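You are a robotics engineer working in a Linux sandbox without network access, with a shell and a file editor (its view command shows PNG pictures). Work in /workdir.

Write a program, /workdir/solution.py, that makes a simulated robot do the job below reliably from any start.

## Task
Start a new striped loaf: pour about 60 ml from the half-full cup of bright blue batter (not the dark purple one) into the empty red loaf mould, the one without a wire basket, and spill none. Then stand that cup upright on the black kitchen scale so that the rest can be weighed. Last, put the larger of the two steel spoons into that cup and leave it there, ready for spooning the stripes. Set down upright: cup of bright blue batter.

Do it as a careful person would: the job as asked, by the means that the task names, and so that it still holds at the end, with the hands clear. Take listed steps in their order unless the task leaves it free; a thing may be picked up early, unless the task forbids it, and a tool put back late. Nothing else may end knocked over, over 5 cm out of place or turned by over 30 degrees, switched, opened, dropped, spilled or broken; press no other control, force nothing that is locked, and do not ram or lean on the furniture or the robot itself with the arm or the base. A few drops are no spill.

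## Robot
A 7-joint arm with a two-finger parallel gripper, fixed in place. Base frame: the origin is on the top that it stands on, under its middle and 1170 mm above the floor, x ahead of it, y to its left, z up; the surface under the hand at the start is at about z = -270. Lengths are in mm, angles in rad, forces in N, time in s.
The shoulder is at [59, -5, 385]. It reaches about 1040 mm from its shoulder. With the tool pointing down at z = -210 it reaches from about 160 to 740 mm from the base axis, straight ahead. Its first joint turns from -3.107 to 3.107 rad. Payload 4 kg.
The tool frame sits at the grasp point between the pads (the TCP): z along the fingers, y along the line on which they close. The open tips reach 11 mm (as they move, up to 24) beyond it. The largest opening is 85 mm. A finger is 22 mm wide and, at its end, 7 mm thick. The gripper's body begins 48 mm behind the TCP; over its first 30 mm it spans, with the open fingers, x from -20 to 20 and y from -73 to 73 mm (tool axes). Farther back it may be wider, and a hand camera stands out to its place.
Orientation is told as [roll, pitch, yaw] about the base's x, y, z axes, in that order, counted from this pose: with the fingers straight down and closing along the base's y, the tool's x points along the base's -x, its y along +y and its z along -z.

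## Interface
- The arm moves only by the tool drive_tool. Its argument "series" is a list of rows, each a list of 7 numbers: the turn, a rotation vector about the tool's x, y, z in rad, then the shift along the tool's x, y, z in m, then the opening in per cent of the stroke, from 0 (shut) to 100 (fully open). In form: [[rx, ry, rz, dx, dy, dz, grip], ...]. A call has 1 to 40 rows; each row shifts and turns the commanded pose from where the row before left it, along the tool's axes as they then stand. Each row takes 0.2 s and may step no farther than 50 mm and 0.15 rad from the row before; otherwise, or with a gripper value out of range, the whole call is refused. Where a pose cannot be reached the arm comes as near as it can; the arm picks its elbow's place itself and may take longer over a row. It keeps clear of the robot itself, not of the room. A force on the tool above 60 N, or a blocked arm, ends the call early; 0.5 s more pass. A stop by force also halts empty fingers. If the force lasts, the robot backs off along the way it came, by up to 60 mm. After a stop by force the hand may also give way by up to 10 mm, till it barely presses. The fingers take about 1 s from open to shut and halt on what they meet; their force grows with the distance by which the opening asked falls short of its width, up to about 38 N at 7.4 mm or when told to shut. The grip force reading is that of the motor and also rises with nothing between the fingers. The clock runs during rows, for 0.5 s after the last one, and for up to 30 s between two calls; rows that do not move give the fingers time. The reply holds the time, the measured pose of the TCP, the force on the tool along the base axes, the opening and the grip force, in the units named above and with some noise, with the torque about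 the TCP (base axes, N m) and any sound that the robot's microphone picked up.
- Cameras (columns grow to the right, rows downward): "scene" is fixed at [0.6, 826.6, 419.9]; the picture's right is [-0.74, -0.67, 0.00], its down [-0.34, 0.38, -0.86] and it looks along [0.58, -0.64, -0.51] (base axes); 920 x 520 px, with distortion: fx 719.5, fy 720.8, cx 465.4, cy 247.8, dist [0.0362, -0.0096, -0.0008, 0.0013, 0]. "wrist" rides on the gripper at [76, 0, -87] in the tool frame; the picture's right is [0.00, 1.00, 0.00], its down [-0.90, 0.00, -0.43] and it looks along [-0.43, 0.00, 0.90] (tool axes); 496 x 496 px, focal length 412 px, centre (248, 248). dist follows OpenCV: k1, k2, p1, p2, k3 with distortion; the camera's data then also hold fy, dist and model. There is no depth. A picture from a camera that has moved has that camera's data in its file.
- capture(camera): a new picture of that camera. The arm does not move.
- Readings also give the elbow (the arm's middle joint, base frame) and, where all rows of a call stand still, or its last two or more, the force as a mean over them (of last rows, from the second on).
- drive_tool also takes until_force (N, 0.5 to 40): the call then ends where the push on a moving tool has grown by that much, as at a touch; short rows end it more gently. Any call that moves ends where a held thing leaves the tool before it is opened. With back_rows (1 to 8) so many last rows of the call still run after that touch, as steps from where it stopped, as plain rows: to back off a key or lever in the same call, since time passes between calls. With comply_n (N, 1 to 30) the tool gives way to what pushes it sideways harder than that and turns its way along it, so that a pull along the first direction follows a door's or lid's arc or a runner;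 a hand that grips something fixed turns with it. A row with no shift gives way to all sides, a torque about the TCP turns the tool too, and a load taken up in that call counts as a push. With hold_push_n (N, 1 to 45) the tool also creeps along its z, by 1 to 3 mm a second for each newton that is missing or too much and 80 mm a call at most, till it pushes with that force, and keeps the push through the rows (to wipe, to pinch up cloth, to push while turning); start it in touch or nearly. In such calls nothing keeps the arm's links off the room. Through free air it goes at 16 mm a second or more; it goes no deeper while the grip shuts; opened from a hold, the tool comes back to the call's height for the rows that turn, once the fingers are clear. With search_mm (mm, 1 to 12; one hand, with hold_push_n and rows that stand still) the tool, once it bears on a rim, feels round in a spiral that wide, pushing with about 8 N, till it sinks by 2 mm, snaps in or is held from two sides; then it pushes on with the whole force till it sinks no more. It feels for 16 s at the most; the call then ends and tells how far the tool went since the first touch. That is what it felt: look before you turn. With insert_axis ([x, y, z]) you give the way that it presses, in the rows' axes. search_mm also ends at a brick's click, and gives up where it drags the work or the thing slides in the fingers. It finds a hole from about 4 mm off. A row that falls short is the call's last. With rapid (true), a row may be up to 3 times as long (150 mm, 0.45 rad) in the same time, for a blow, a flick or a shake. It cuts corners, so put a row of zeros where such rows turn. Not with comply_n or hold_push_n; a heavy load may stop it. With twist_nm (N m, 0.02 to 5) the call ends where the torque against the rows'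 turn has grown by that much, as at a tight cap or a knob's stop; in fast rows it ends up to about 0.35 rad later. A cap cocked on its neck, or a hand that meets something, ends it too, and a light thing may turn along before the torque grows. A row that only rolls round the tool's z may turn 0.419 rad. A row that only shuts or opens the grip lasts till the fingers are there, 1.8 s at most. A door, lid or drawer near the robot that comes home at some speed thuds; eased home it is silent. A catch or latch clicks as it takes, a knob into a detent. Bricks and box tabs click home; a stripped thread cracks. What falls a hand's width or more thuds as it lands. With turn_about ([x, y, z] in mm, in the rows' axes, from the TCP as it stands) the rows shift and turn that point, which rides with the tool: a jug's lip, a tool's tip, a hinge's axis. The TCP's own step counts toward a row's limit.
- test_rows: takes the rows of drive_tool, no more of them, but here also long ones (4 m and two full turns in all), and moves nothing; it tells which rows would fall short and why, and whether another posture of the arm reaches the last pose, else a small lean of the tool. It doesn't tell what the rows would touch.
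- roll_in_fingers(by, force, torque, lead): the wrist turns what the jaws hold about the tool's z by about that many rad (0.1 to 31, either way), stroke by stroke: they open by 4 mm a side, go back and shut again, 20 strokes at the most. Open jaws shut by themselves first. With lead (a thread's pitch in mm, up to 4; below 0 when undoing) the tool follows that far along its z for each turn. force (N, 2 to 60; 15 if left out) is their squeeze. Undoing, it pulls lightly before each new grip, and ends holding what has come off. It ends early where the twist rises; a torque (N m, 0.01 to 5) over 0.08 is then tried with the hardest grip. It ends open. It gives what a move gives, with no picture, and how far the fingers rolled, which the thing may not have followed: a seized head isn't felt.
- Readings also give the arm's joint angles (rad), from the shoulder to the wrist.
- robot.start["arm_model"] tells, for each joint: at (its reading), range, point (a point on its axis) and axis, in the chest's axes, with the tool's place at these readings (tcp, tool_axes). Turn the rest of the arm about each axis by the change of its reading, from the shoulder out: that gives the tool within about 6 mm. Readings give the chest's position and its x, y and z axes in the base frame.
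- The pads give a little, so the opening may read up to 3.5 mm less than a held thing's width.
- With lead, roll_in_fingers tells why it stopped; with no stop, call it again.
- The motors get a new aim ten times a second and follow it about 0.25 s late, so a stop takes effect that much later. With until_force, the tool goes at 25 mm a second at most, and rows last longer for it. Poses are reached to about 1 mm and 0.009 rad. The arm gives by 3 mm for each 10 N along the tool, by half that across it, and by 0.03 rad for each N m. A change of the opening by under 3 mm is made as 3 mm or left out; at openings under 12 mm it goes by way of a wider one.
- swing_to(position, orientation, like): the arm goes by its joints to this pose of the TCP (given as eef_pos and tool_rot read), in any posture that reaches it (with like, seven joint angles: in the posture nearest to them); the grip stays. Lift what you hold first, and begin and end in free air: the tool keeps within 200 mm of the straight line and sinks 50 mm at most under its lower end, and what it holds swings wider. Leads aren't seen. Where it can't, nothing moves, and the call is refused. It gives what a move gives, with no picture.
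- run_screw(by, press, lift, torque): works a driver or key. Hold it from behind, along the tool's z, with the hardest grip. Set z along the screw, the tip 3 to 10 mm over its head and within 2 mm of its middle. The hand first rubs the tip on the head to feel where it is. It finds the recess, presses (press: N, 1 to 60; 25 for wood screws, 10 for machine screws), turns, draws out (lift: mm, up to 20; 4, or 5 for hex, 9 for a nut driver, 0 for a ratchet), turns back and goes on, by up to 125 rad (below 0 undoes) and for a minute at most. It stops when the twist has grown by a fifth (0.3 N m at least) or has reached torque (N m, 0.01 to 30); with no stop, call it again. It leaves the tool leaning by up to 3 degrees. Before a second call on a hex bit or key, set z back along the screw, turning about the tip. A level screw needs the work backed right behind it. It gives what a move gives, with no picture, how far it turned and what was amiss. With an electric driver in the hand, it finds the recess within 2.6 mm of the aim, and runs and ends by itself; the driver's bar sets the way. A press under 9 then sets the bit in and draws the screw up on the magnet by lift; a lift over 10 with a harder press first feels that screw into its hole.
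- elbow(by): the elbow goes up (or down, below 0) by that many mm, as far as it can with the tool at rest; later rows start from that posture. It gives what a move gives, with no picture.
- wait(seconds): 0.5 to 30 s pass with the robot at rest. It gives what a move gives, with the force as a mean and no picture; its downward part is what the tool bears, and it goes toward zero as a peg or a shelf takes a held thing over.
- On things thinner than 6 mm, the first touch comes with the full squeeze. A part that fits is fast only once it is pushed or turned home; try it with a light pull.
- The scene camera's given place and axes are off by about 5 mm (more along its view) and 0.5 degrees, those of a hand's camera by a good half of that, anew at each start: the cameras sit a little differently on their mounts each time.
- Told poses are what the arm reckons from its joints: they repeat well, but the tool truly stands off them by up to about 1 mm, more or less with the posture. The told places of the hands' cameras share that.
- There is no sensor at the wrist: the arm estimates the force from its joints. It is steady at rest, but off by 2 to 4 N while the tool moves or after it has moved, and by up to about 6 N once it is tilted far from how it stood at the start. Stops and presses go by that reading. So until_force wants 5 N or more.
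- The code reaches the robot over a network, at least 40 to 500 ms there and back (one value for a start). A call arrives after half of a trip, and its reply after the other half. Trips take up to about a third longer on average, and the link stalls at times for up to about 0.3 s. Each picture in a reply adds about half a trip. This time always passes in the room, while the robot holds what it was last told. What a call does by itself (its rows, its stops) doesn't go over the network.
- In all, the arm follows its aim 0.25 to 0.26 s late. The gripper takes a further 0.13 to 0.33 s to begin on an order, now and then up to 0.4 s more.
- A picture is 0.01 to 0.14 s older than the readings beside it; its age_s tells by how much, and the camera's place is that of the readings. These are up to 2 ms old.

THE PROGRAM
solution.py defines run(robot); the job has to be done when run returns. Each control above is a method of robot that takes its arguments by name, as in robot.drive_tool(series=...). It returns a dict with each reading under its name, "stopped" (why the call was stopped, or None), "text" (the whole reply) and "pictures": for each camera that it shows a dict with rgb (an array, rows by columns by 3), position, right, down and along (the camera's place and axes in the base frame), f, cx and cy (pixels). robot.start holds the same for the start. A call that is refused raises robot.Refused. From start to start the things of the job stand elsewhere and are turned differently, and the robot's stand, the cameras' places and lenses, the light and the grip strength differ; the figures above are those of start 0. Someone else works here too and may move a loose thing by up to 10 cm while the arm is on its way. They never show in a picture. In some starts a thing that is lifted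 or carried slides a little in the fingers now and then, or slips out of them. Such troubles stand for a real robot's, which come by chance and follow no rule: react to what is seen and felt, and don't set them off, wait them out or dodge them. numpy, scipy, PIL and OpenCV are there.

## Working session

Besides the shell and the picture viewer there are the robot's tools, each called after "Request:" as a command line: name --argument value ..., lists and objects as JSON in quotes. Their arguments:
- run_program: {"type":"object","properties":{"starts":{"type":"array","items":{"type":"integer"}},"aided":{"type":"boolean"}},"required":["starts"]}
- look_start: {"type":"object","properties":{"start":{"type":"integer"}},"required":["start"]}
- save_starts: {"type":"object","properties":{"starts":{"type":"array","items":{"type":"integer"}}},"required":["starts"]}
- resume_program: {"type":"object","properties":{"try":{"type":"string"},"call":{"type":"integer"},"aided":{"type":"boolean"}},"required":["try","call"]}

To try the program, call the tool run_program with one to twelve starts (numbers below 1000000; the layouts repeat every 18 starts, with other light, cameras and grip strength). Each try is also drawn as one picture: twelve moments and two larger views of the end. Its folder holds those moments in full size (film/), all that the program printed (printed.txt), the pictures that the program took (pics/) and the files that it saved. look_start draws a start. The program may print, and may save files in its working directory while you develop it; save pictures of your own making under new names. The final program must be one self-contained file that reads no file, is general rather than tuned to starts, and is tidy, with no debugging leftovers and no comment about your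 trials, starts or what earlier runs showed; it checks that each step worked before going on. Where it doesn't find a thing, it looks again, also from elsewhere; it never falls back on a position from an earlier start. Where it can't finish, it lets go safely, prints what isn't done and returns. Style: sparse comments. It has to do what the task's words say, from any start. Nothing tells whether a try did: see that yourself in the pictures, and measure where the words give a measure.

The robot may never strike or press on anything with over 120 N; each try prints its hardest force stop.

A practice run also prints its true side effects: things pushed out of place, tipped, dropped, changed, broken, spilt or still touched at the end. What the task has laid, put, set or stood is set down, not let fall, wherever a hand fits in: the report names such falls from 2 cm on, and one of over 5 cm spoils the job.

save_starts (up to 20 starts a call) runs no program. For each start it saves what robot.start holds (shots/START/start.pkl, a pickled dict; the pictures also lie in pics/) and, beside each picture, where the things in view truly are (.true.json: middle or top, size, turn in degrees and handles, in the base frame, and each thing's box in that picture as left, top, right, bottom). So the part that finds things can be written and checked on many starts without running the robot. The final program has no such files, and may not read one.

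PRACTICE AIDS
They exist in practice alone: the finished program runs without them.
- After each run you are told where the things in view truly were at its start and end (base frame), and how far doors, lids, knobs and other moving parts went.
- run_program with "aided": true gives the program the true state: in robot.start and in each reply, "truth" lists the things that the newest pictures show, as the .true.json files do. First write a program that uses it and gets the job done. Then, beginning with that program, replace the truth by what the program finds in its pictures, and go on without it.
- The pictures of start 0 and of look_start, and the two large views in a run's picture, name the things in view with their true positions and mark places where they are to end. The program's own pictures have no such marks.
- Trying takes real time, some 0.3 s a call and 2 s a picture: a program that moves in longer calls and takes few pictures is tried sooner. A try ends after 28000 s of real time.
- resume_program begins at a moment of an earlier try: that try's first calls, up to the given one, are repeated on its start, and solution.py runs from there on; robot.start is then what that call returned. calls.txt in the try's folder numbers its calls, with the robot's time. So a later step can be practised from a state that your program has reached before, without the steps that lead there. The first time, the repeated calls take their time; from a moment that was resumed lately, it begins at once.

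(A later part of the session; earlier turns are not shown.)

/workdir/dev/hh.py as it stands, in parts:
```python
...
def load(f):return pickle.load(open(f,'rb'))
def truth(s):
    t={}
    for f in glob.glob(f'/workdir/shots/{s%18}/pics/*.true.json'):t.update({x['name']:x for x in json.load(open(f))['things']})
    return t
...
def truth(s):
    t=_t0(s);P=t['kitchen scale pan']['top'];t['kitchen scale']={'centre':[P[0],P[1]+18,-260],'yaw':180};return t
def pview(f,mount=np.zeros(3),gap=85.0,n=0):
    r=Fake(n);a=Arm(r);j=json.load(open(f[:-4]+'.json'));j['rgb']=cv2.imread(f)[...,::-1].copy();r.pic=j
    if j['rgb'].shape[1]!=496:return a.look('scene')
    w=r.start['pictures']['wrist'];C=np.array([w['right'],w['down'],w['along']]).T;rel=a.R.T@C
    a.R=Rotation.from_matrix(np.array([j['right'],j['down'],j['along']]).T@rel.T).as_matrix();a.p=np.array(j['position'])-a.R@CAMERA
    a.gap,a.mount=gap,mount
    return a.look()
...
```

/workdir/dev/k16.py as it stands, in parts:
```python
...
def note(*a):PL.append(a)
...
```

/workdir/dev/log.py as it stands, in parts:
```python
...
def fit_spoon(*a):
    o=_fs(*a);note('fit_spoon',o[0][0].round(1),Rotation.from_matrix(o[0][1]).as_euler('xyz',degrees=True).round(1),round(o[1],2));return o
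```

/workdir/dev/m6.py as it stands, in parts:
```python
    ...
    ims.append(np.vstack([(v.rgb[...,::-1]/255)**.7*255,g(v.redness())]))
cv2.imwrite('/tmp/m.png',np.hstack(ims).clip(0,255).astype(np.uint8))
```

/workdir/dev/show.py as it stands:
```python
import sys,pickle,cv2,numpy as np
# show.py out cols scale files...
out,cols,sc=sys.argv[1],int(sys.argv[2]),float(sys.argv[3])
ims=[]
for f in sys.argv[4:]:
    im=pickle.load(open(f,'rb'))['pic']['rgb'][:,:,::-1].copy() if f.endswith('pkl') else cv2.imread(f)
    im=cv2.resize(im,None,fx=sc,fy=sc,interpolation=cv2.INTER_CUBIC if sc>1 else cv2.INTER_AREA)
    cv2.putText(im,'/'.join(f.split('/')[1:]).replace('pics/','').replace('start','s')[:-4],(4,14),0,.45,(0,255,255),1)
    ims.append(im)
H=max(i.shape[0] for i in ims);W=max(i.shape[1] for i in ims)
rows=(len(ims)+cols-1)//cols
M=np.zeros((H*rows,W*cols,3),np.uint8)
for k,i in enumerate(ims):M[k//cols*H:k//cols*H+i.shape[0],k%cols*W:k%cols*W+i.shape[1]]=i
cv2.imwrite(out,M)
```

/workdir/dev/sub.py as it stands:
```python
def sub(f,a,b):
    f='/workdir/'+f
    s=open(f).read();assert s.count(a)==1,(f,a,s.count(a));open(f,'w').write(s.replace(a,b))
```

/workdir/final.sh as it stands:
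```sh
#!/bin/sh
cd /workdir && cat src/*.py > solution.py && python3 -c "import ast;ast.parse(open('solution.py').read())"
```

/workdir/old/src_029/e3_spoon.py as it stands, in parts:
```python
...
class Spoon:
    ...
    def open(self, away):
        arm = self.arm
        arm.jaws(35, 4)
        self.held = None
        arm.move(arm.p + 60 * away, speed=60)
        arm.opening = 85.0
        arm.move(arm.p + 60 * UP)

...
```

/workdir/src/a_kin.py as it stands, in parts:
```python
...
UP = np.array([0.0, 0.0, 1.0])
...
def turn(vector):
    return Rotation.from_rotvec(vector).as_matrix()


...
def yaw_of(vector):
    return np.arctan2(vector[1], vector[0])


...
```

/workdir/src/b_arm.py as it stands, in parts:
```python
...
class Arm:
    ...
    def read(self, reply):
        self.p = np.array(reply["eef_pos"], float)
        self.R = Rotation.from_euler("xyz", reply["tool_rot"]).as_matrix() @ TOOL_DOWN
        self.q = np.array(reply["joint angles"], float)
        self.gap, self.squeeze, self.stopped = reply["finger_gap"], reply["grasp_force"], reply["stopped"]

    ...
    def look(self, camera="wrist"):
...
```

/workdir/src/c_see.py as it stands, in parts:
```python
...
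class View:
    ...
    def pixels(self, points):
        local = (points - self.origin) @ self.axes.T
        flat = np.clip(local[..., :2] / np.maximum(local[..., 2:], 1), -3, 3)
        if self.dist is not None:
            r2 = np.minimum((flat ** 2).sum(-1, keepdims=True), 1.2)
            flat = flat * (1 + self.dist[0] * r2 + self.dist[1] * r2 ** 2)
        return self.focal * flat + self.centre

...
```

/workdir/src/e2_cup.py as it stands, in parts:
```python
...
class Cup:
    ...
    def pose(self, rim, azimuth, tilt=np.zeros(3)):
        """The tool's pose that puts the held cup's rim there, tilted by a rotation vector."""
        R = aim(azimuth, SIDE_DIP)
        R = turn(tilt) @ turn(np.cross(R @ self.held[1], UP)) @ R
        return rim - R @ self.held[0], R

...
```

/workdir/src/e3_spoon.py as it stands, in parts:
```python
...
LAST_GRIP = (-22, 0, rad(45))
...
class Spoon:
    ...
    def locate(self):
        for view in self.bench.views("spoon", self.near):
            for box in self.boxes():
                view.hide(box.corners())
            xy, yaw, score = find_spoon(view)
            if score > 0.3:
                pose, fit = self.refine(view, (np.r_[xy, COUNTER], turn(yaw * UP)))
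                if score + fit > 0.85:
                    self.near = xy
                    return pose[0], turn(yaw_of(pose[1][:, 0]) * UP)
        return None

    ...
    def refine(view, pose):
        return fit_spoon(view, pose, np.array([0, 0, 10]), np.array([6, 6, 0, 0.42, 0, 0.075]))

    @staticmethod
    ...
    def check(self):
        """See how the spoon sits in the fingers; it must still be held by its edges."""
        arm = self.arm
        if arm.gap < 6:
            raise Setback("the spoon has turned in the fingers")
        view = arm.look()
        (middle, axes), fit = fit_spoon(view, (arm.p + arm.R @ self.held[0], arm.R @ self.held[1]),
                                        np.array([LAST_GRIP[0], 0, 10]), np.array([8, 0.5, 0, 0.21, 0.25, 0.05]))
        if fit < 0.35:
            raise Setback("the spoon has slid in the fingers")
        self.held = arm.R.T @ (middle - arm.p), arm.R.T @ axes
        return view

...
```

```bash
cd /workdir; cat > /tmp/ed.py <<'EOF'
exec(open('dev/sub.py').read())
f='src/e3_spoon.py'
sub(f,'''                    return pose[0], turn(yaw_of(pose[1][:, 0]) * UP)
''','''                    return pose
''')
sub(f,'''        return fit_spoon(view, pose, np.array([0, 0, 10]), np.array([6, 6, 0, 0.42, 0, 0.075]))
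''','''        (middle, axes), fit = fit_spoon(view, pose, 10 * UP, np.array([6, 6, 0, 0.42, 0, 0.075]))
        return (middle + 10 * (axes[:, 2] - UP), turn(yaw_of(axes[:, 0]) * UP)), fit
''')
sub(f,'''        """See how the spoon sits in the fingers; it must still be held by its edges."""''','''        """See how the spoon sits in the fingers; it must be held by its edges, with either side up."""''')
sub(f,'''        view = arm.look()
        (middle, axes), fit = fit_spoon(view, (arm.p + arm.R @ self.held[0], arm.R @ self.held[1]),
                                        np.array([LAST_GRIP[0], 0, 10]), np.array([8, 0.5, 0, 0.21, 0.25, 0.05]))
''','''        view, pivot, reach = arm.look(), np.array([LAST_GRIP[0], 0, 10]), np.array([8, 0.5, 0, 0.21, 0.25, 0.05])
        pinch, axes = arm.p + arm.R @ (self.held[0] + self.held[1] @ pivot), arm.R @ self.held[1]
        fits = [fit_spoon(view, (pinch - side @ pivot, side), pivot, reach) for side in (axes, axes * [1, -1, -1])]
        (middle, axes), fit = max(fits, key=lambda fit: fit[1])
''')
EOF
python3 /tmp/ed.py; cat dev/k16.py | head -50; (time python3 dev/k16.py 0 18) 2>&1 | tail -30 | cut -c1-220
```

```text
# random layouts: plan everything offline
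exec(open('/workdir/dev/hh.py').read())
from multiprocessing import Pool
PL=[]
def note(*a):PL.append(a)
def layout(n):
    rng=np.random.default_rng(n);s=n%18;r=Fake(s);r.pic=r.start['pictures']['scene'];j=Job(r);t=truth(s);b=j.bench
    o=np.array(t['kitchen scale pan']['top'][:2])-[420,182]
    b.scale=Box([420+o[0],200+o[1],-260.5],[110,85,9.5],np.pi/2);b.others=[cup_box(np.array([175+o[0],280+o[1],-171]))]
    basket=Box([752+o[0],135+o[1],-213],[185,59,57],rad(11))
    m=t['empty loaf mould'];sp=t['spoon'];c=t['cup of blue batter']['centre']
    mould=Box([*m['centre'][:2],-222.5],[154,52,47.5],rad(m['yaw']));rim=np.r_[c[:2],-171.];spoon=np.r_[sp['centre'][:2],COUNTER],turn(rad(sp['yaw'])*UP)
    edge=lambda B:np.vstack([np.linspace(B.corners()[a],B.corners()[c],20) for a,c in((0,2),(2,6),(6,4),(4,0))])+10*UP
    while n>=18:
        mould=Box([rng.uniform(670,760)+o[0],rng.uniform(290,400)+o[1],-222.5],[154,52,47.5],rad(rng.uniform(-20,20)))
        rim=np.r_[rng.uniform([365,365],[510,420])+o,-171.]
        spoon=np.r_[rng.uniform([390,430],[715,570])+o*[1,.4],COUNTER],turn(rng.uniform(0,6.28)*UP)
        pts=spoon[0]+SPOON@spoon[1].T
        if basket.distance(edge(mould)).min()>8 and b.scale.distance(edge(mould)).min()>15 and min(x.distance(rim-85*UP) for x in(mould,b.scale))>65 and min(x.distance(pts).min() for x in(mould,b.scale,cup_box(rim)))>30 and pts[:,1].max()<665+o[1]:break
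    b.mould=mould;j.cup.rim=rim;j.sp=spoon
    j.arm.q=j.arm.hub(np.r_[0,0,0,0,-.9,-1.2,.2])
    return j
def sim_cup(j):
    C,a,b=j.cup,j.arm,j.bench;rim=C.rim
    az,hover=C.approach(rim);p,R=C.grip(rim,az);C.held=R.T@(rim-p),R.T@UP
    q=a.rehearse(hover,[C.grip(rim,az,100),(p,R)]);room=a.clearance(q,b.boxes())
    worst=9
    for t in (0,30,50,70,85,95,99):
        qs=a.postures(*C.pour_pose(rad(t)),[b.mould])
        if not qs:return f'no pour posture {t}'
        worst=min(worst,max(a.kin.margin(x) for x in qs))
    az2=C.approach(b.pan())[0];C.rim=b.pan()
    return f'ok room {room:3.0f} pourmargin {worst:.2f}'
def sim(j,sp):
    S=j.spoon;a=j.arm
    for k in range(7):
        pl=S.plan(sp,[LAST_GRIP],[0],[1])
        if pl:
            q=a.rehearse(pl[2],[S.grip(sp,LAST_GRIP)]+pl[3]+[(pl[3][-1][0]+110*UP,pl[3][-1][1])],opening=34);a.q=q
            p,R=S.grip(sp,LAST_GRIP);S.held=R.T@(sp[0]-p),R.T@sp[1]
            az,hv=S.approach()
            return f'ok {k} az {np.degrees(az-bearing(j.cup.rim)):.0f}'
        pl=S.plan(sp,SHIFT_GRIPS,SKEWS,[1,.75,.5,0])
        if not pl:
            d=S.plan_drag(sp);sp=sp[0]+d[2],sp[1];a.q=d[0];continue
        p,R=pl[3][-1];az=yaw_of(R[:,0]+R[:,2]*[1,1,0]);yw=az-np.pi*(pl[0][1]>2);sp=np.r_[(p+10*np.cos(pl[0][2])*heading(az)-pl[0][0]*heading(yw))[:2],COUNTER],turn(yw*UP);a.q=pl[2]
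    return 'TOO MANY'
def one(n):
    j=layout(n);out=f'{n:3d} m{j.bench.mould.middle[:2].round()} {np.degrees(j.bench.mould.yaw):4.0f} c{j.cup.rim[:2].round()} s{j.sp[0][:2].round()} {np.degrees(yaw_of(j.sp[1][:,0])):4.0f}';t0=time.time();PL.clear()
    for f in(lambda:sim_cup(j),lambda:sim(j,j.sp)):
  0 m[711. 326.]  172 c[441. 386.] s[688. 529.] -154 | ok room  33 pourmargin 0.50 | ok 2 az 115 skew None 2s
  1 m[700. 420.]  180 c[450. 420.] s[460. 571.]  -88 | ok room  25 pourmargin 0.48 | ok 1 az 100 skew None 3s
  2 m[746. 334.]  171 c[500. 370.] s[655. 520.]   16 | ok room  25 pourmargin 0.48 | ok 0 az 115 skew None 0s
  3 m[719. 382.]  -13 c[500. 370.] s[631. 547.]   20 | ok room  25 pourmargin 0.48 | ok 1 az 115 skew None 4s
  4 m[723. 317.]    8 c[481. 382.] s[589. 546.]  -13 | ok room  30 pourmargin 0.35 | ok 1 az 100 skew None 4s
  5 m[750. 370.]  180 c[427. 384.] s[680. 528.] -177 | ok room  32 pourmargin 0.47 | ok 2 az 115 skew None 5s
  6 m[750. 370.]  180 c[469. 373.] s[586. 508.]  160 | ok room  26 pourmargin 0.47 | ok 1 az 115 skew None 5s
  7 m[688. 372.]   -5 c[371. 372.] s[454. 527.] -118 | ok room  26 pourmargin 0.50 | ok 1 az 115 skew None 0s
  8 m[700. 420.]  180 c[456. 434.] s[447. 564.]  169 | ok room  31 pourmargin 0.48 | ok 1 az 115 skew None 2s
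  9 m[750. 420.]  180 c[500. 435.] s[400. 564.]   99 | ok room  32 pourmargin 0.45 | ok 0 az 115 skew None 0s
 10 m[733. 296.]   -1 c[500. 370.] s[592. 503.]   13 | ok room  25 pourmargin 0.50 | ok 0 az 115 skew None 0s
 11 m[630. 331.]  171 c[332. 374.] s[387. 516.]   -1 | ok room  28 pourmargin 0.50 | ok 0 az 100 skew None 0s
 12 m[723. 378.]  -17 c[387. 384.] s[541. 535.]   -2 | ok room  33 pourmargin 0.48 | ok 0 az 100 skew None 0s
 13 m[747. 318.]   -8 c[452. 382.] s[497. 532.] -138 | ok room  31 pourmargin 0.36 | ok 1 az 115 skew None 2s
 14 m[750. 370.]  180 c[396. 384.] s[513. 437.]   86 | ok room  32 pourmargin 0.47 | ok 0 az 115 skew None 0s
 15 m[717. 359.]  178 c[500. 370.] s[530. 564.]  -23 | ok room  25 pourmargin 0.49 | ok 1 az 115 skew None 3s
 16 m[684. 347.]   14 c[325. 376.] s[663. 512.] -161 | ok room  29 pourmargin 0.50 | ok 1 az 115 skew None 2s
 17 m[684. 357.] -179 c[450. 370.] s[589. 466.]  -11 | ok room  25 pourmargin 0.37 | ok 0 az 55 skew None 0s

real	0m19.073s
user	0m36.865s
sys	0m0.203s
```

```bash
cd /workdir; python3 dev/k16.py 18 160 > /tmp/k16.txt 2>&1; grep -c "| ok.*| ok" /tmp/k16.txt; grep -v "| ok.*| ok" /tmp/k16.txt | cut -c1-200 | head; ./final.sh; awk 'length>120{print FILENAME": "FNR": "length}' solution.py; grep -c "note(" solution.py; md5sum solution.py; cp solution.py old/solution_037.py
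```

```text
141
 62 m[632. 439.]   -7 c[330. 452.] s[606. 567.]  168 | ok room  42 pourmargin 0.50 | TOO MANY skew None 2s
0
8319a086f9745fe3011e9ccb683dcd7b  solution.py
```

Request:
run_program --starts '[117,118,119,120,121,122,123,124,125]'

```text
start 117: the program ran to its end; ended at 210 s after 108 calls; force stops 0; side effects: none; picture: runs/037_start117/film.png
truly, at the start (base frame, mm): cup of blue batter middle [500.0, 435.0, -220.0], turned 85.0 degrees; empty loaf mould middle [750.0, 420.0, -222.0], turned 180.0 degrees; kitchen scale pan top [420.0, 232.0, -251.0], turned 180.0 degrees; spoon middle [400.0, 564.0, -261.0], turned 99.0 degrees; lid middle [390.0, 70.0, -161.0], turned 170.0 degrees; kitchen scale middle [420.0, 250.0, -260.0], turned 180.0 degrees; kitchen scale tare button middle [365.0, 336.0, -251.0], slid to -0.0 (shut 0.0, open 2.0); bottle of patchouli oil middle [390.0, 70.0, -213.0], turned 170.0 degrees; teaspoon middle [485.0, 129.0, -263.0], turned -99.0 degrees; swirl stick middle [275.0, 270.0, -267.0], turned -89.0 degrees; alcohol spray trigger middle [454.0, -100.0, -90.0], turned to -0.0 degrees (shut 0.0, open 20.0); empty mixing cup middle [175.0, 330.0, -220.0], turned 180.0 degrees
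truly, at the end (base frame, mm): cup of blue batter middle [426.0, 231.0, -201.0], turned 36.0 degrees; empty loaf mould middle [750.0, 420.0, -222.0], turned 180.0 degrees; kitchen scale pan top [420.0, 232.0, -251.0], turned 180.0 degrees; spoon middle [455.0, 214.0, -163.0], turned 150.0 degrees; lid middle [390.0, 70.0, -161.0], turned 170.0 degrees; kitchen scale middle [420.0, 250.0, -260.0], turned 180.0 degrees; kitchen scale tare button middle [365.0, 336.0, -251.0], slid to -0.0 (shut 0.0, open 2.0); bottle of patchouli oil middle [390.0, 70.0, -213.0], turned 170.0 degrees; teaspoon middle [485.0, 129.0, -263.0], turned -100.0 degrees; swirl stick middle [275.0, 270.0, -267.0], turned -89.0 degrees; empty mixing cup middle [175.0, 330.0, -220.0], turned 180.0 degrees; alcohol spray trigger middle [454.0, -100.0, -90.0], turned to -0.0 degrees (shut 0.0, open 20.0); alcohol spray middle [428.0, -85.0, -158.0], turned 150.0 degrees; kitchen roll middle [280.0, -100.0, -155.0], turned 180.0 degrees; wire basket middle [752.0, 185.0, -213.0], turned -169.0 degrees; rainbow soap loaf middle [750.0, 184.0, -218.0]
truly, parts that move: kitchen scale tare button slides from 0 (shut) to 2 (open) mm: -0 at the start, -0 to -0 on the way, -0 at the end; alcohol spray trigger turns from 0 (shut) to 20 (open) degrees: -0 at the start, -0 to -0 on the way, -0 at the end; microwave door turns from 0 (shut) to 100 (open) degrees: 0 at the start, 0 to 0 on the way, 0 at the end; microwave turntable turns from 0 (shut) to 90 (open) degrees: 0 at the start, 0 to 0 on the way, 0 at the end
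Done.

start 118: the program ran to its end; ended at 263 s after 106 calls; force stops 0; side effects: none; picture: runs/037_start118/film.png
truly, at the start (base frame, mm): cup of blue batter middle [500.0, 370.0, -220.0], turned 180.0 degrees; empty loaf mould middle [733.0, 296.0, -222.0], turned -1.0 degrees; kitchen scale pan top [420.0, 182.0, -251.0], turned 180.0 degrees; spoon middle [592.0, 503.0, -261.0], turned 13.0 degrees; empty mixing cup middle [175.0, 280.0, -220.0], turned 180.0 degrees
truly, at the end (base frame, mm): cup of blue batter middle [423.0, 188.0, -201.0], turned 135.0 degrees; empty loaf mould middle [733.0, 296.0, -222.0], turned -1.0 degrees; kitchen scale pan top [420.0, 182.0, -251.0], turned 180.0 degrees; spoon middle [450.0, 164.0, -162.0], turned 144.0 degrees; lid middle [390.0, 20.0, -161.0], turned 170.0 degrees; kitchen scale middle [420.0, 200.0, -260.0], turned 180.0 degrees; kitchen scale tare button middle [365.0, 286.0, -251.0], slid to -0.0 (shut 0.0, open 2.0); bottle of patchouli oil middle [390.0, 20.0, -213.0], turned 170.0 degrees; teaspoon middle [485.0, 79.0, -263.0], turned -100.0 degrees; swirl stick middle [275.0, 220.0, -267.0], turned -89.0 degrees; empty mixing cup middle [175.0, 280.0, -220.0], turned 180.0 degrees; alcohol spray trigger middle [454.0, -150.0, -90.0], turned to -0.0 degrees (shut 0.0, open 20.0); alcohol spray middle [428.0, -135.0, -158.0], turned 150.0 degrees; kitchen roll middle [280.0, -150.0, -155.0], turned 180.0 degrees; wire basket middle [752.0, 135.0, -213.0], turned -169.0 degrees; rainbow soap loaf middle [750.0, 134.0, -218.0]
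truly, parts that move: kitchen scale tare button slides from 0 (shut) to 2 (open) mm: -0 at the start, -0 to -0 on the way, -0 at the end; microwave door turns from 0 (shut) to 100 (open) degrees: 0 at the start, 0 to 0 on the way, 0 at the end; microwave power dial turns from 0 (shut) to 180 (open) degrees: 180 at the start, 180 to 180 on the way, 180 at the end; alcohol spray trigger turns from 0 (shut) to 20 (open) degrees: -0 at the start, -0 to -0 on the way, -0 at the end
Done.

start 119: the program ran to its end; ended at 283 s after 142 calls; force stops 0; side effects: none; picture: runs/037_start119/film.png
truly, at the start (base frame, mm): cup of blue batter middle [332.0, 374.0, -220.0], turned -10.0 degrees; empty loaf mould middle [630.0, 331.0, -222.0], turned 171.0 degrees; kitchen scale pan top [370.0, 182.0, -251.0], turned 180.0 degrees; spoon middle [387.0, 516.0, -261.0], turned -1.0 degrees; cup of green batter middle [830.0, 10.0, -220.0], turned 180.0 degrees; cup of purple batter middle [730.0, -115.0, -220.0], turned -165.0 degrees; rainbow soap loaf middle [700.0, 134.0, -218.0]; wire basket middle [702.0, 135.0, -213.0], turned -169.0 degrees; loaf mould middle [700.0, 135.0, -217.0], turned -169.0 degrees; cup of orange batter middle [625.0, -100.0, -220.0], turned 170.0 degrees; cup of red batter middle [935.0, -120.0, -220.0], turned -150.0 degrees; infrared thermometer middle [1067.0, -8.0, -196.0], turned -105.0 degrees; cup of yellow batter middle [520.0, -125.0, -220.0], turned -175.0 degrees; alcohol spray trigger middle [404.0, -150.0, -90.0], turned to -0.0 degrees (shut 0.0, open 20.0); trigger of the thermometer middle [1066.0, -10.0, -185.0], slid to -0.0 (shut 0.0, open 5.0)
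truly, at the end (base frame, mm): cup of blue batter middle [372.0, 186.0, -201.0], turned -40.0 degrees; empty loaf mould middle [630.0, 331.0, -222.0], turned 171.0 degrees; kitchen scale pan top [370.0, 182.0, -251.0], turned 180.0 degrees; spoon middle [400.0, 167.0, -163.0], turned 145.0 degrees; lid middle [340.0, 20.0, -161.0], turned 170.0 degrees; kitchen scale middle [370.0, 200.0, -260.0], turned 180.0 degrees; kitchen scale tare button middle [315.0, 286.0, -251.0], slid to -0.0 (shut 0.0, open 2.0); bottle of patchouli oil middle [340.0, 20.0, -213.0], turned 170.0 degrees; teaspoon middle [435.0, 79.0, -263.0], turned -100.0 degrees; swirl stick middle [225.0, 220.0, -267.0], turned -89.0 degrees; alcohol spray trigger middle [404.0, -150.0, -90.0], turned to -0.0 degrees (shut 0.0, open 20.0); empty mixing cup middle [125.0, 280.0, -220.0], turned 180.0 degrees; alcohol spray middle [378.0, -135.0, -158.0], turned 150.0 degrees; kitchen roll middle [230.0, -150.0, -155.0], turned 180.0 degrees; wire basket middle [702.0, 135.0, -213.0], turned -169.0 degrees; rainbow soap loaf middle [700.0, 134.0, -218.0]
truly, parts that move: alcohol spray trigger turns from 0 (shut) to 20 (open) degrees: -0 at the start, -0 to -0 on the way, -0 at the end; trigger of the thermometer slides from 0 (shut) to 5 (open) mm: -0 at the start, -0 to -0 on the way, -0 at the end; kitchen scale tare button slides from 0 (shut) to 2 (open) mm: -0 at the start, -0 to -0 on the way, -0 at the end; microwave door turns from 0 (shut) to 100 (open) degrees: 0 at the start, 0 to 0 on the way, 0 at the end
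Trying again: the spoon is no longer where it lay.
Done.

start 120: the program ran to its end; ended at 206 s after 104 calls; force stops 0; side effects: none; picture: runs/037_start120/film.png
truly, at the start (base frame, mm): cup of blue batter middle [387.0, 384.0, -220.0], turned -157.0 degrees; empty loaf mould middle [723.0, 378.0, -222.0], turned -17.0 degrees; kitchen scale pan top [420.0, 182.0, -251.0], turned 180.0 degrees; spoon middle [541.0, 535.0, -261.0], turned -2.0 degrees; kitchen scale tare button middle [365.0, 286.0, -251.0], slid to -0.0 (shut 0.0, open 2.0); kitchen scale middle [420.0, 200.0, -260.0], turned 180.0 degrees
truly, at the end (base frame, mm): cup of blue batter middle [422.0, 185.0, -201.0], turned 166.0 degrees; empty loaf mould middle [723.0, 378.0, -222.0], turned -17.0 degrees; kitchen scale pan top [420.0, 182.0, -251.0], turned 180.0 degrees; spoon middle [449.0, 163.0, -163.0], turned 142.0 degrees; lid middle [390.0, 20.0, -161.0], turned 170.0 degrees; kitchen scale middle [420.0, 200.0, -260.0], turned 180.0 degrees; kitchen scale tare button middle [365.0, 286.0, -251.0], slid to -0.0 (shut 0.0, open 2.0); bottle of patchouli oil middle [390.0, 20.0, -213.0], turned 170.0 degrees; teaspoon middle [485.0, 79.0, -263.0], turned -100.0 degrees; swirl stick middle [275.0, 220.0, -267.0], turned -89.0 degrees; empty mixing cup middle [175.0, 280.0, -220.0], turned 180.0 degrees; alcohol spray middle [428.0, -135.0, -158.0], turned 150.0 degrees; kitchen roll middle [280.0, -150.0, -155.0], turned 180.0 degrees; wire basket middle [752.0, 135.0, -213.0], turned -169.0 degrees; rainbow soap loaf middle [750.0, 134.0, -218.0]; loaf mould middle [750.0, 135.0, -217.0], turned -169.0 degrees
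truly, parts that move: kitchen scale tare button slides from 0 (shut) to 2 (open) mm: -0 at the start, -0 to -0 on the way, -0 at the end; microwave door turns from 0 (shut) to 100 (open) degrees: 0 at the start, 0 to 0 on the way, 0 at the end; microwave turntable turns from 0 (shut) to 90 (open) degrees: 0 at the start, 0 to 0 on the way, 0 at the end; alcohol spray trigger turns from 0 (shut) to 20 (open) degrees: -0 at the start, -0 to -0 on the way, -0 at the end
Done.

start 121: the program ran to its end; ended at 331 s after 154 calls; force stops 0; side effects: none; picture: runs/037_start121/film.png
truly, at the start (base frame, mm): cup of blue batter middle [452.0, 382.0, -220.0], turned 77.0 degrees; empty loaf mould middle [747.0, 318.0, -222.0], turned -8.0 degrees; kitchen scale pan top [420.0, 182.0, -251.0], turned 180.0 degrees; spoon middle [497.0, 532.0, -261.0], turned -138.0 degrees; lid middle [390.0, 20.0, -161.0], turned 170.0 degrees; kitchen scale middle [420.0, 200.0, -260.0], turned 180.0 degrees; kitchen scale tare button middle [365.0, 286.0, -251.0], slid to -0.0 (shut 0.0, open 2.0); bottle of patchouli oil middle [390.0, 20.0, -213.0], turned 170.0 degrees; empty mixing cup middle [175.0, 280.0, -220.0], turned 180.0 degrees; swirl stick middle [275.0, 220.0, -267.0], turned -89.0 degrees; alcohol spray trigger middle [454.0, -150.0, -90.0], turned to -0.0 degrees (shut 0.0, open 20.0); teaspoon middle [485.0, 79.0, -263.0], turned -99.0 degrees
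truly, at the end (base frame, mm): cup of blue batter middle [420.0, 188.0, -201.0], turned 33.0 degrees; empty loaf mould middle [747.0, 318.0, -222.0], turned -8.0 degrees; kitchen scale pan top [420.0, 182.0, -251.0], turned 180.0 degrees; spoon middle [441.0, 171.0, -169.0], turned 144.0 degrees; lid middle [390.0, 20.0, -161.0], turned 170.0 degrees; kitchen scale middle [420.0, 200.0, -260.0], turned 180.0 degrees; bottle of patchouli oil middle [390.0, 20.0, -213.0], turned 170.0 degrees; kitchen scale tare button middle [365.0, 286.0, -251.0], slid to -0.0 (shut 0.0, open 2.0); teaspoon middle [485.0, 79.0, -263.0], turned -100.0 degrees; swirl stick middle [275.0, 220.0, -267.0], turned -89.0 degrees; alcohol spray trigger middle [454.0, -150.0, -90.0], turned to -0.0 degrees (shut 0.0, open 20.0); alcohol spray middle [428.0, -135.0, -158.0], turned 150.0 degrees; empty mixing cup middle [175.0, 280.0, -220.0], turned 180.0 degrees; kitchen roll middle [280.0, -150.0, -155.0], turned 180.0 degrees; wire basket middle [752.0, 135.0, -213.0], turned -169.0 degrees; rainbow soap loaf middle [750.0, 134.0, -218.0]
truly, parts that move: kitchen scale tare button slides from 0 (shut) to 2 (open) mm: -0 at the start, -0 to -0 on the way, -0 at the end; alcohol spray trigger turns from 0 (shut) to 20 (open) degrees: -0 at the start, -0 to -0 on the way, -0 at the end; microwave door turns from 0 (shut) to 100 (open) degrees: 0 at the start, 0 to 0 on the way, 0 at the end; microwave turntable turns from 0 (shut) to 90 (open) degrees: 0 at the start, 0 to 0 on the way, 0 at the end
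Trying again: the arm was stopped: stopped in row 1: the held thing left the tool; the commanded pose is now the measured one.
Done.

start 122: the program ran to its end; ended at 326 s after 148 calls; force stops 0; side effects: none; picture: runs/037_start122/film.png
truly, at the start (base frame, mm): cup of blue batter middle [396.0, 384.0, -220.0], turned 46.0 degrees; empty loaf mould middle [750.0, 370.0, -222.0], turned 180.0 degrees; kitchen scale pan top [420.0, 182.0, -251.0], turned 180.0 degrees; spoon middle [513.0, 437.0, -261.0], turned 86.0 degrees; empty mixing cup middle [175.0, 280.0, -220.0], turned 180.0 degrees; kitchen scale tare button middle [365.0, 286.0, -251.0], slid to -0.0 (shut 0.0, open 2.0); swirl stick middle [275.0, 220.0, -267.0], turned -89.0 degrees; microwave door middle [16.0, 142.0, -129.0], turned to 0.0 degrees (shut 0.0, open 100.0)
truly, at the end (base frame, mm): cup of blue batter middle [405.0, 195.0, -201.0], turned 6.0 degrees; empty loaf mould middle [750.0, 370.0, -222.0], turned 180.0 degrees; kitchen scale pan top [420.0, 182.0, -251.0], turned 180.0 degrees; spoon middle [431.0, 182.0, -167.0], turned 150.0 degrees; lid middle [390.0, 20.0, -161.0], turned 170.0 degrees; kitchen scale middle [420.0, 200.0, -260.0], turned 180.0 degrees; kitchen scale tare button middle [365.0, 286.0, -251.0], slid to -0.0 (shut 0.0, open 2.0); bottle of patchouli oil middle [390.0, 20.0, -213.0], turned 170.0 degrees; teaspoon middle [485.0, 79.0, -263.0], turned -100.0 degrees; swirl stick middle [275.0, 220.0, -267.0], turned -89.0 degrees; empty mixing cup middle [175.0, 280.0, -220.0], turned 180.0 degrees; alcohol spray middle [428.0, -135.0, -158.0], turned 150.0 degrees; wire basket middle [752.0, 135.0, -213.0], turned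 -169.0 degrees; rainbow soap loaf middle [750.0, 134.0, -218.0]; loaf mould middle [750.0, 135.0, -217.0], turned -169.0 degrees; kitchen roll middle [280.0, -150.0, -155.0], turned 180.0 degrees
truly, parts that move: kitchen scale tare button slides from 0 (shut) to 2 (open) mm: -0 at the start, -0 to -0 on the way, -0 at the end; microwave door turns from 0 (shut) to 100 (open) degrees: 0 at the start, 0 to 0 on the way, 0 at the end; microwave turntable turns from 0 (shut) to 90 (open) degrees: 0 at the start, 0 to 0 on the way, 0 at the end; alcohol spray trigger turns from 0 (shut) to 20 (open) degrees: -0 at the start, -0 to -0 on the way, -0 at the end
Trying again: the spoon is no longer where it lay.
Done.

start 123: the program ran to its end; ended at 289 s after 132 calls; force stops 0; side effects: none; picture: runs/037_start123/film.png
truly, at the start (base frame, mm): cup of blue batter middle [500.0, 370.0, -220.0], turned 180.0 degrees; empty loaf mould middle [717.0, 359.0, -222.0], turned 178.0 degrees; kitchen scale pan top [420.0, 182.0, -251.0], turned 180.0 degrees; spoon middle [530.0, 564.0, -261.0], turned -23.0 degrees; empty mixing cup middle [175.0, 280.0, -220.0], turned 180.0 degrees; kitchen scale tare button middle [365.0, 286.0, -251.0], slid to -0.0 (shut 0.0, open 2.0)
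truly, at the end (base frame, mm): cup of blue batter middle [420.0, 186.0, -201.0], turned 133.0 degrees; empty loaf mould middle [717.0, 359.0, -222.0], turned 178.0 degrees; kitchen scale pan top [420.0, 182.0, -251.0], turned 180.0 degrees; spoon middle [450.0, 167.0, -162.0], turned 148.0 degrees; lid middle [390.0, 20.0, -161.0], turned 170.0 degrees; kitchen scale middle [420.0, 200.0, -260.0], turned 180.0 degrees; kitchen scale tare button middle [365.0, 286.0, -251.0], slid to -0.0 (shut 0.0, open 2.0); bottle of patchouli oil middle [390.0, 20.0, -213.0], turned 170.0 degrees; teaspoon middle [486.0, 79.0, -263.0], turned -100.0 degrees; swirl stick middle [275.0, 220.0, -267.0], turned -89.0 degrees; empty mixing cup middle [175.0, 280.0, -220.0], turned 180.0 degrees; alcohol spray trigger middle [454.0, -150.0, -90.0], turned to -0.0 degrees (shut 0.0, open 20.0); alcohol spray middle [428.0, -135.0, -158.0], turned 150.0 degrees; wire basket middle [752.0, 136.0, -213.0], turned -169.0 degrees; rainbow soap loaf middle [750.0, 135.0, -218.0]; kitchen roll middle [280.0, -150.0, -155.0], turned 180.0 degrees
truly, parts that move: kitchen scale tare button slides from 0 (shut) to 2 (open) mm: -0 at the start, -0 to -0 on the way, -0 at the end; microwave door turns from 0 (shut) to 100 (open) degrees: 0 at the start, 0 to 0 on the way, 0 at the end; microwave turntable turns from 0 (shut) to 90 (open) degrees: 0 at the start, 0 to 0 on the way, 0 at the end; alcohol spray trigger turns from 0 (shut) to 20 (open) degrees: -0 at the start, -0 to -0 on the way, -0 at the end; right bench cupboard door turns from 0 (shut) to 108 (open) degrees: 0 at the start, 0 to 0 on the way, 0 at the end
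Done.

start 124: the program ran to its end; ended at 273 s after 129 calls; force stops 0; side effects: none; picture: runs/037_start124/film.png
truly, at the start (base frame, mm): cup of blue batter middle [325.0, 376.0, -220.0], turned -165.0 degrees; empty loaf mould middle [684.0, 347.0, -222.0], turned 14.0 degrees; kitchen scale pan top [370.0, 182.0, -251.0], turned 180.0 degrees; spoon middle [663.0, 512.0, -261.0], turned -161.0 degrees; lid middle [340.0, 20.0, -161.0], turned 170.0 degrees; kitchen scale tare button middle [315.0, 286.0, -251.0], slid to -0.0 (shut 0.0, open 2.0); kitchen scale middle [370.0, 200.0, -260.0], turned 180.0 degrees; bottle of patchouli oil middle [340.0, 20.0, -213.0], turned 170.0 degrees; swirl stick middle [225.0, 220.0, -267.0], turned -89.0 degrees; teaspoon middle [435.0, 80.0, -263.0], turned -99.0 degrees; empty mixing cup middle [125.0, 280.0, -220.0], turned 180.0 degrees
truly, at the end (base frame, mm): cup of blue batter middle [372.0, 187.0, -201.0], turned 160.0 degrees; empty loaf mould middle [684.0, 347.0, -222.0], turned 14.0 degrees; kitchen scale pan top [370.0, 182.0, -251.0], turned 180.0 degrees; spoon middle [401.0, 167.0, -162.0], turned 146.0 degrees; lid middle [340.0, 20.0, -161.0], turned 170.0 degrees; kitchen scale middle [370.0, 200.0, -260.0], turned 180.0 degrees; kitchen scale tare button middle [315.0, 286.0, -251.0], slid to -0.0 (shut 0.0, open 2.0); bottle of patchouli oil middle [340.0, 20.0, -213.0], turned 170.0 degrees; teaspoon middle [435.0, 79.0, -263.0], turned -100.0 degrees; swirl stick middle [225.0, 220.0, -267.0], turned -89.0 degrees; empty mixing cup middle [125.0, 280.0, -220.0], turned 180.0 degrees; alcohol spray trigger middle [404.0, -150.0, -90.0], turned to -0.0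 degrees (shut 0.0, open 20.0); alcohol spray middle [378.0, -135.0, -158.0], turned 150.0 degrees; wire basket middle [702.0, 136.0, -213.0], turned -169.0 degrees; rainbow soap loaf middle [700.0, 135.0, -218.0]; kitchen roll middle [230.0, -150.0, -155.0], turned 180.0 degrees
truly, parts that move: kitchen scale tare button slides from 0 (shut) to 2 (open) mm: -0 at the start, -0 to -0 on the way, -0 at the end; microwave door turns from 0 (shut) to 100 (open) degrees: 0 at the start, 0 to 0 on the way, 0 at the end; alcohol spray trigger turns from 0 (shut) to 20 (open) degrees: -0 at the start, -0 to -0 on the way, -0 at the end
Done.

start 125: the program ran to its end; ended at 217 s after 110 calls; force stops 0; side effects: none; picture: runs/037_start125/film.png
truly, at the start (base frame, mm): cup of blue batter middle [450.0, 370.0, -220.0], turned 180.0 degrees; empty loaf mould middle [684.0, 357.0, -222.0], turned -179.0 degrees; kitchen scale pan top [370.0, 182.0, -251.0], turned 180.0 degrees; spoon middle [589.0, 466.0, -261.0], turned -11.0 degrees; lid middle [340.0, 20.0, -161.0], turned 170.0 degrees; alcohol spray trigger middle [404.0, -150.0, -90.0], turned to -0.0 degrees (shut 0.0, open 20.0); bottle of patchouli oil middle [340.0, 20.0, -213.0], turned 170.0 degrees; alcohol spray middle [378.0, -135.0, -158.0], turned 150.0 degrees; kitchen scale middle [370.0, 200.0, -260.0], turned 180.0 degrees; teaspoon middle [435.0, 79.0, -263.0], turned -99.0 degrees; kitchen roll middle [230.0, -150.0, -155.0], turned 180.0 degrees; microwave plug middle [305.0, -241.0, -100.0], turned 180.0 degrees; kitchen scale tare button middle [315.0, 286.0, -251.0], slid to -0.0 (shut 0.0, open 2.0); swirl stick middle [225.0, 220.0, -267.0], turned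 -89.0 degrees; cup of yellow batter middle [520.0, -125.0, -220.0], turned -175.0 degrees
truly, at the end (base frame, mm): cup of blue batter middle [371.0, 187.0, -201.0], turned 139.0 degrees; empty loaf mould middle [684.0, 357.0, -222.0], turned -179.0 degrees; kitchen scale pan top [370.0, 182.0, -251.0], turned 180.0 degrees; spoon middle [378.0, 153.0, -163.0], turned 99.0 degrees; lid middle [340.0, 20.0, -161.0], turned 170.0 degrees; kitchen scale middle [370.0, 200.0, -260.0], turned 180.0 degrees; kitchen scale tare button middle [315.0, 286.0, -251.0], slid to -0.0 (shut 0.0, open 2.0); bottle of patchouli oil middle [340.0, 20.0, -213.0], turned 170.0 degrees; teaspoon middle [435.0, 79.0, -263.0], turned -100.0 degrees; swirl stick middle [225.0, 220.0, -267.0], turned -89.0 degrees; empty mixing cup middle [125.0, 280.0, -220.0], turned 180.0 degrees; alcohol spray trigger middle [404.0, -150.0, -90.0], turned to -0.0 degrees (shut 0.0, open 20.0); alcohol spray middle [378.0, -135.0, -158.0], turned 150.0 degrees; wire basket middle [702.0, 135.0, -213.0], turned -169.0 degrees; rainbow soap loaf middle [700.0, 134.0, -218.0]; kitchen roll middle [230.0, -150.0, -155.0], turned 180.0 degrees
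truly, parts that move: alcohol spray trigger turns from 0 (shut) to 20 (open) degrees: -0 at the start, -0 to -0 on the way, -0 at the end; kitchen scale tare button slides from 0 (shut) to 2 (open) mm: -0 at the start, -0 to -0 on the way, -0 at the end; microwave door turns from 0 (shut) to 100 (open) degrees: 0 at the start, 0 to 0 on the way, 0 at the end
Done.
```

```bash
cd /workdir; cat > dev/chk.py <<'EOF'
exec(open('/workdir/dev/hh.py').read())
cols=[]
for d in sorted(glob.glob(sys.argv[1])):
    s=int(d.split('start')[1]);P=np.array(truth(s)['kitchen scale pan']['top'])
    fs=sorted(glob.glob(d+'/pics/*.png'));k=max(i for i,f in enumerate(fs) if 'scene' in f)
    high=[f for f in fs[k+1:] if json.load(open(f[:-4]+'.json'))['position'][2]>40]
    v=pview(high[0]);u,w=np.meshgrid(np.arange(-42,42,.5),np.arange(80,125,.5))
    im=cv2.remap(v.rgb,v.pixels(P+np.stack([-u,w,0*u],-1)).astype(np.float32),None,cv2.INTER_CUBIC)[...,::-1].clip(0,255).astype(np.uint8).copy()
    cv2.putText(im,str(s),(2,12),0,.45,(0,255,255),1)
    end=cv2.imread(sorted(glob.glob(d+'/film/*'))[-1]);sc=pview(fs[0]);c=(sc.pixels(P+[40,60,50])*end.shape[1]/920).astype(int);r=int(125*end.shape[1]/920)
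    end=end[max(c[1]-r,0):c[1]+r,max(c[0]-r,0):c[0]+r]
    cols.append(np.vstack([im]+[cv2.resize(x,(168,168),interpolation=cv2.INTER_AREA) for x in (cv2.imread(high[0]),cv2.imread(high[1]),cv2.imread(fs[-1]),end)]))
cv2.imwrite('/tmp/m.png',np.hstack(cols))
EOF
python3 dev/chk.py 'runs/037*'
```

```text
(no output)
```

View /tmp/m.png

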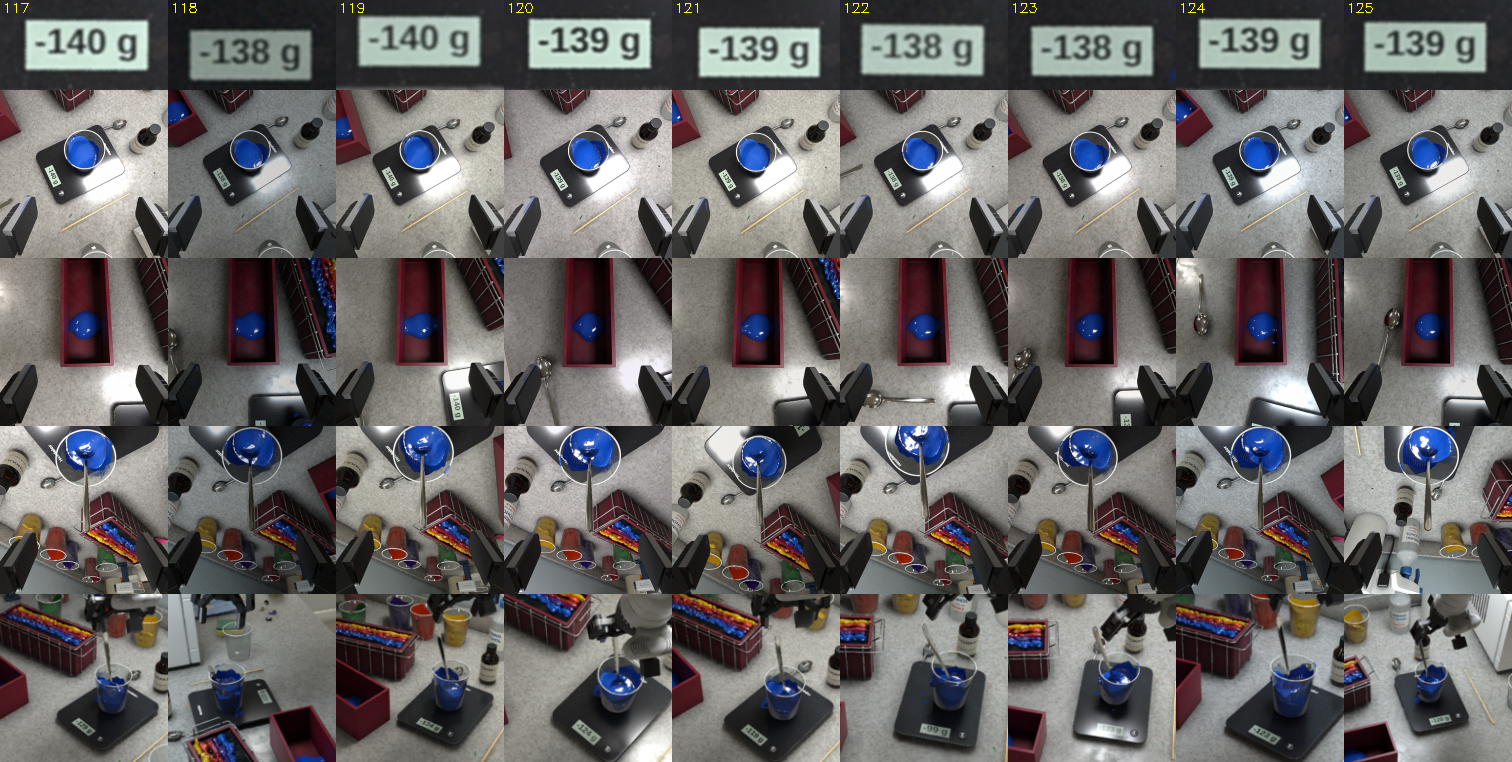

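```bash
cd /workdir; for s in 121 122; do tail -32 runs/037_start$s/calls.txt | awk '{printf "%s:%s:%s ", $1,$2,substr($4,1,2)}'; echo; ls runs/037_start$s/film | tr '\n' ' '; done; python3 dev/show.py /tmp/m.png 5 0.6 $(ls runs/037_start121/pics/*.png | tail -13 | head -4) $(ls runs/037_start121/pics/*.png | tail -1) $(ls runs/037_start122/pics/*.png | tail -5)
```

```text
122:263.7:sw 123:263.9:ca 124:267.1:sw 125:267.3:ca 126:274.3:sw 127:277.3:sw 128:280.2:sw 129:283.2:sw 130:284.9:dr 131:285.1:ca 132:288.4:dr 133:290.9:dr 134:292.6:dr 135:295.7:dr 136:296.8:dr 137:297.9:dr 138:299.0:dr 139:300.1:dr 140:301.2:dr 141:302.4:dr 142:302.6:ca 143:306.6:dr 144:309.9:sw 145:313.2:sw 146:313.5:ca 147:317.6:dr 148:320.4:dr 149:324.3:dr 150:326.4:dr 151:328.7:dr 152:330.5:dr 153:330.7:ca 
00_0s.png 01_23s.png 02_44s.png 03_68s.png 04_83s.png 05_114s.png 06_130s.png 07_155s.png 08_185s.png 09_232s.png 10_277s.png 11_331s.png 116:260.7:dr 117:262.6:dr 118:264.8:sw 119:267.0:sw 120:267.3:ca 121:274.1:sw 122:277.3:sw 123:280.4:sw 124:282.1:dr 125:282.4:ca 126:285.2:dr 127:287.0:dr 128:288.6:dr 129:290.9:dr 130:292.1:dr 131:293.0:dr 132:294.0:dr 133:295.1:dr 134:296.0:dr 135:297.0:dr 136:297.3:ca 137:301.7:dr 138:305.0:sw 139:308.2:sw 140:308.5:ca 141:312.7:dr 142:315.5:dr 143:319.4:dr 144:321.6:dr 145:324.0:dr 146:325.8:dr 147:326.1:ca 
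00_0s.png 01_12s.png 02_38s.png 03_59s.png 04_85s.png 05_104s.png 06_132s.png 07_151s.png 08_196s.png 09_232s.png 10_292s.png 11_326s.png 
```

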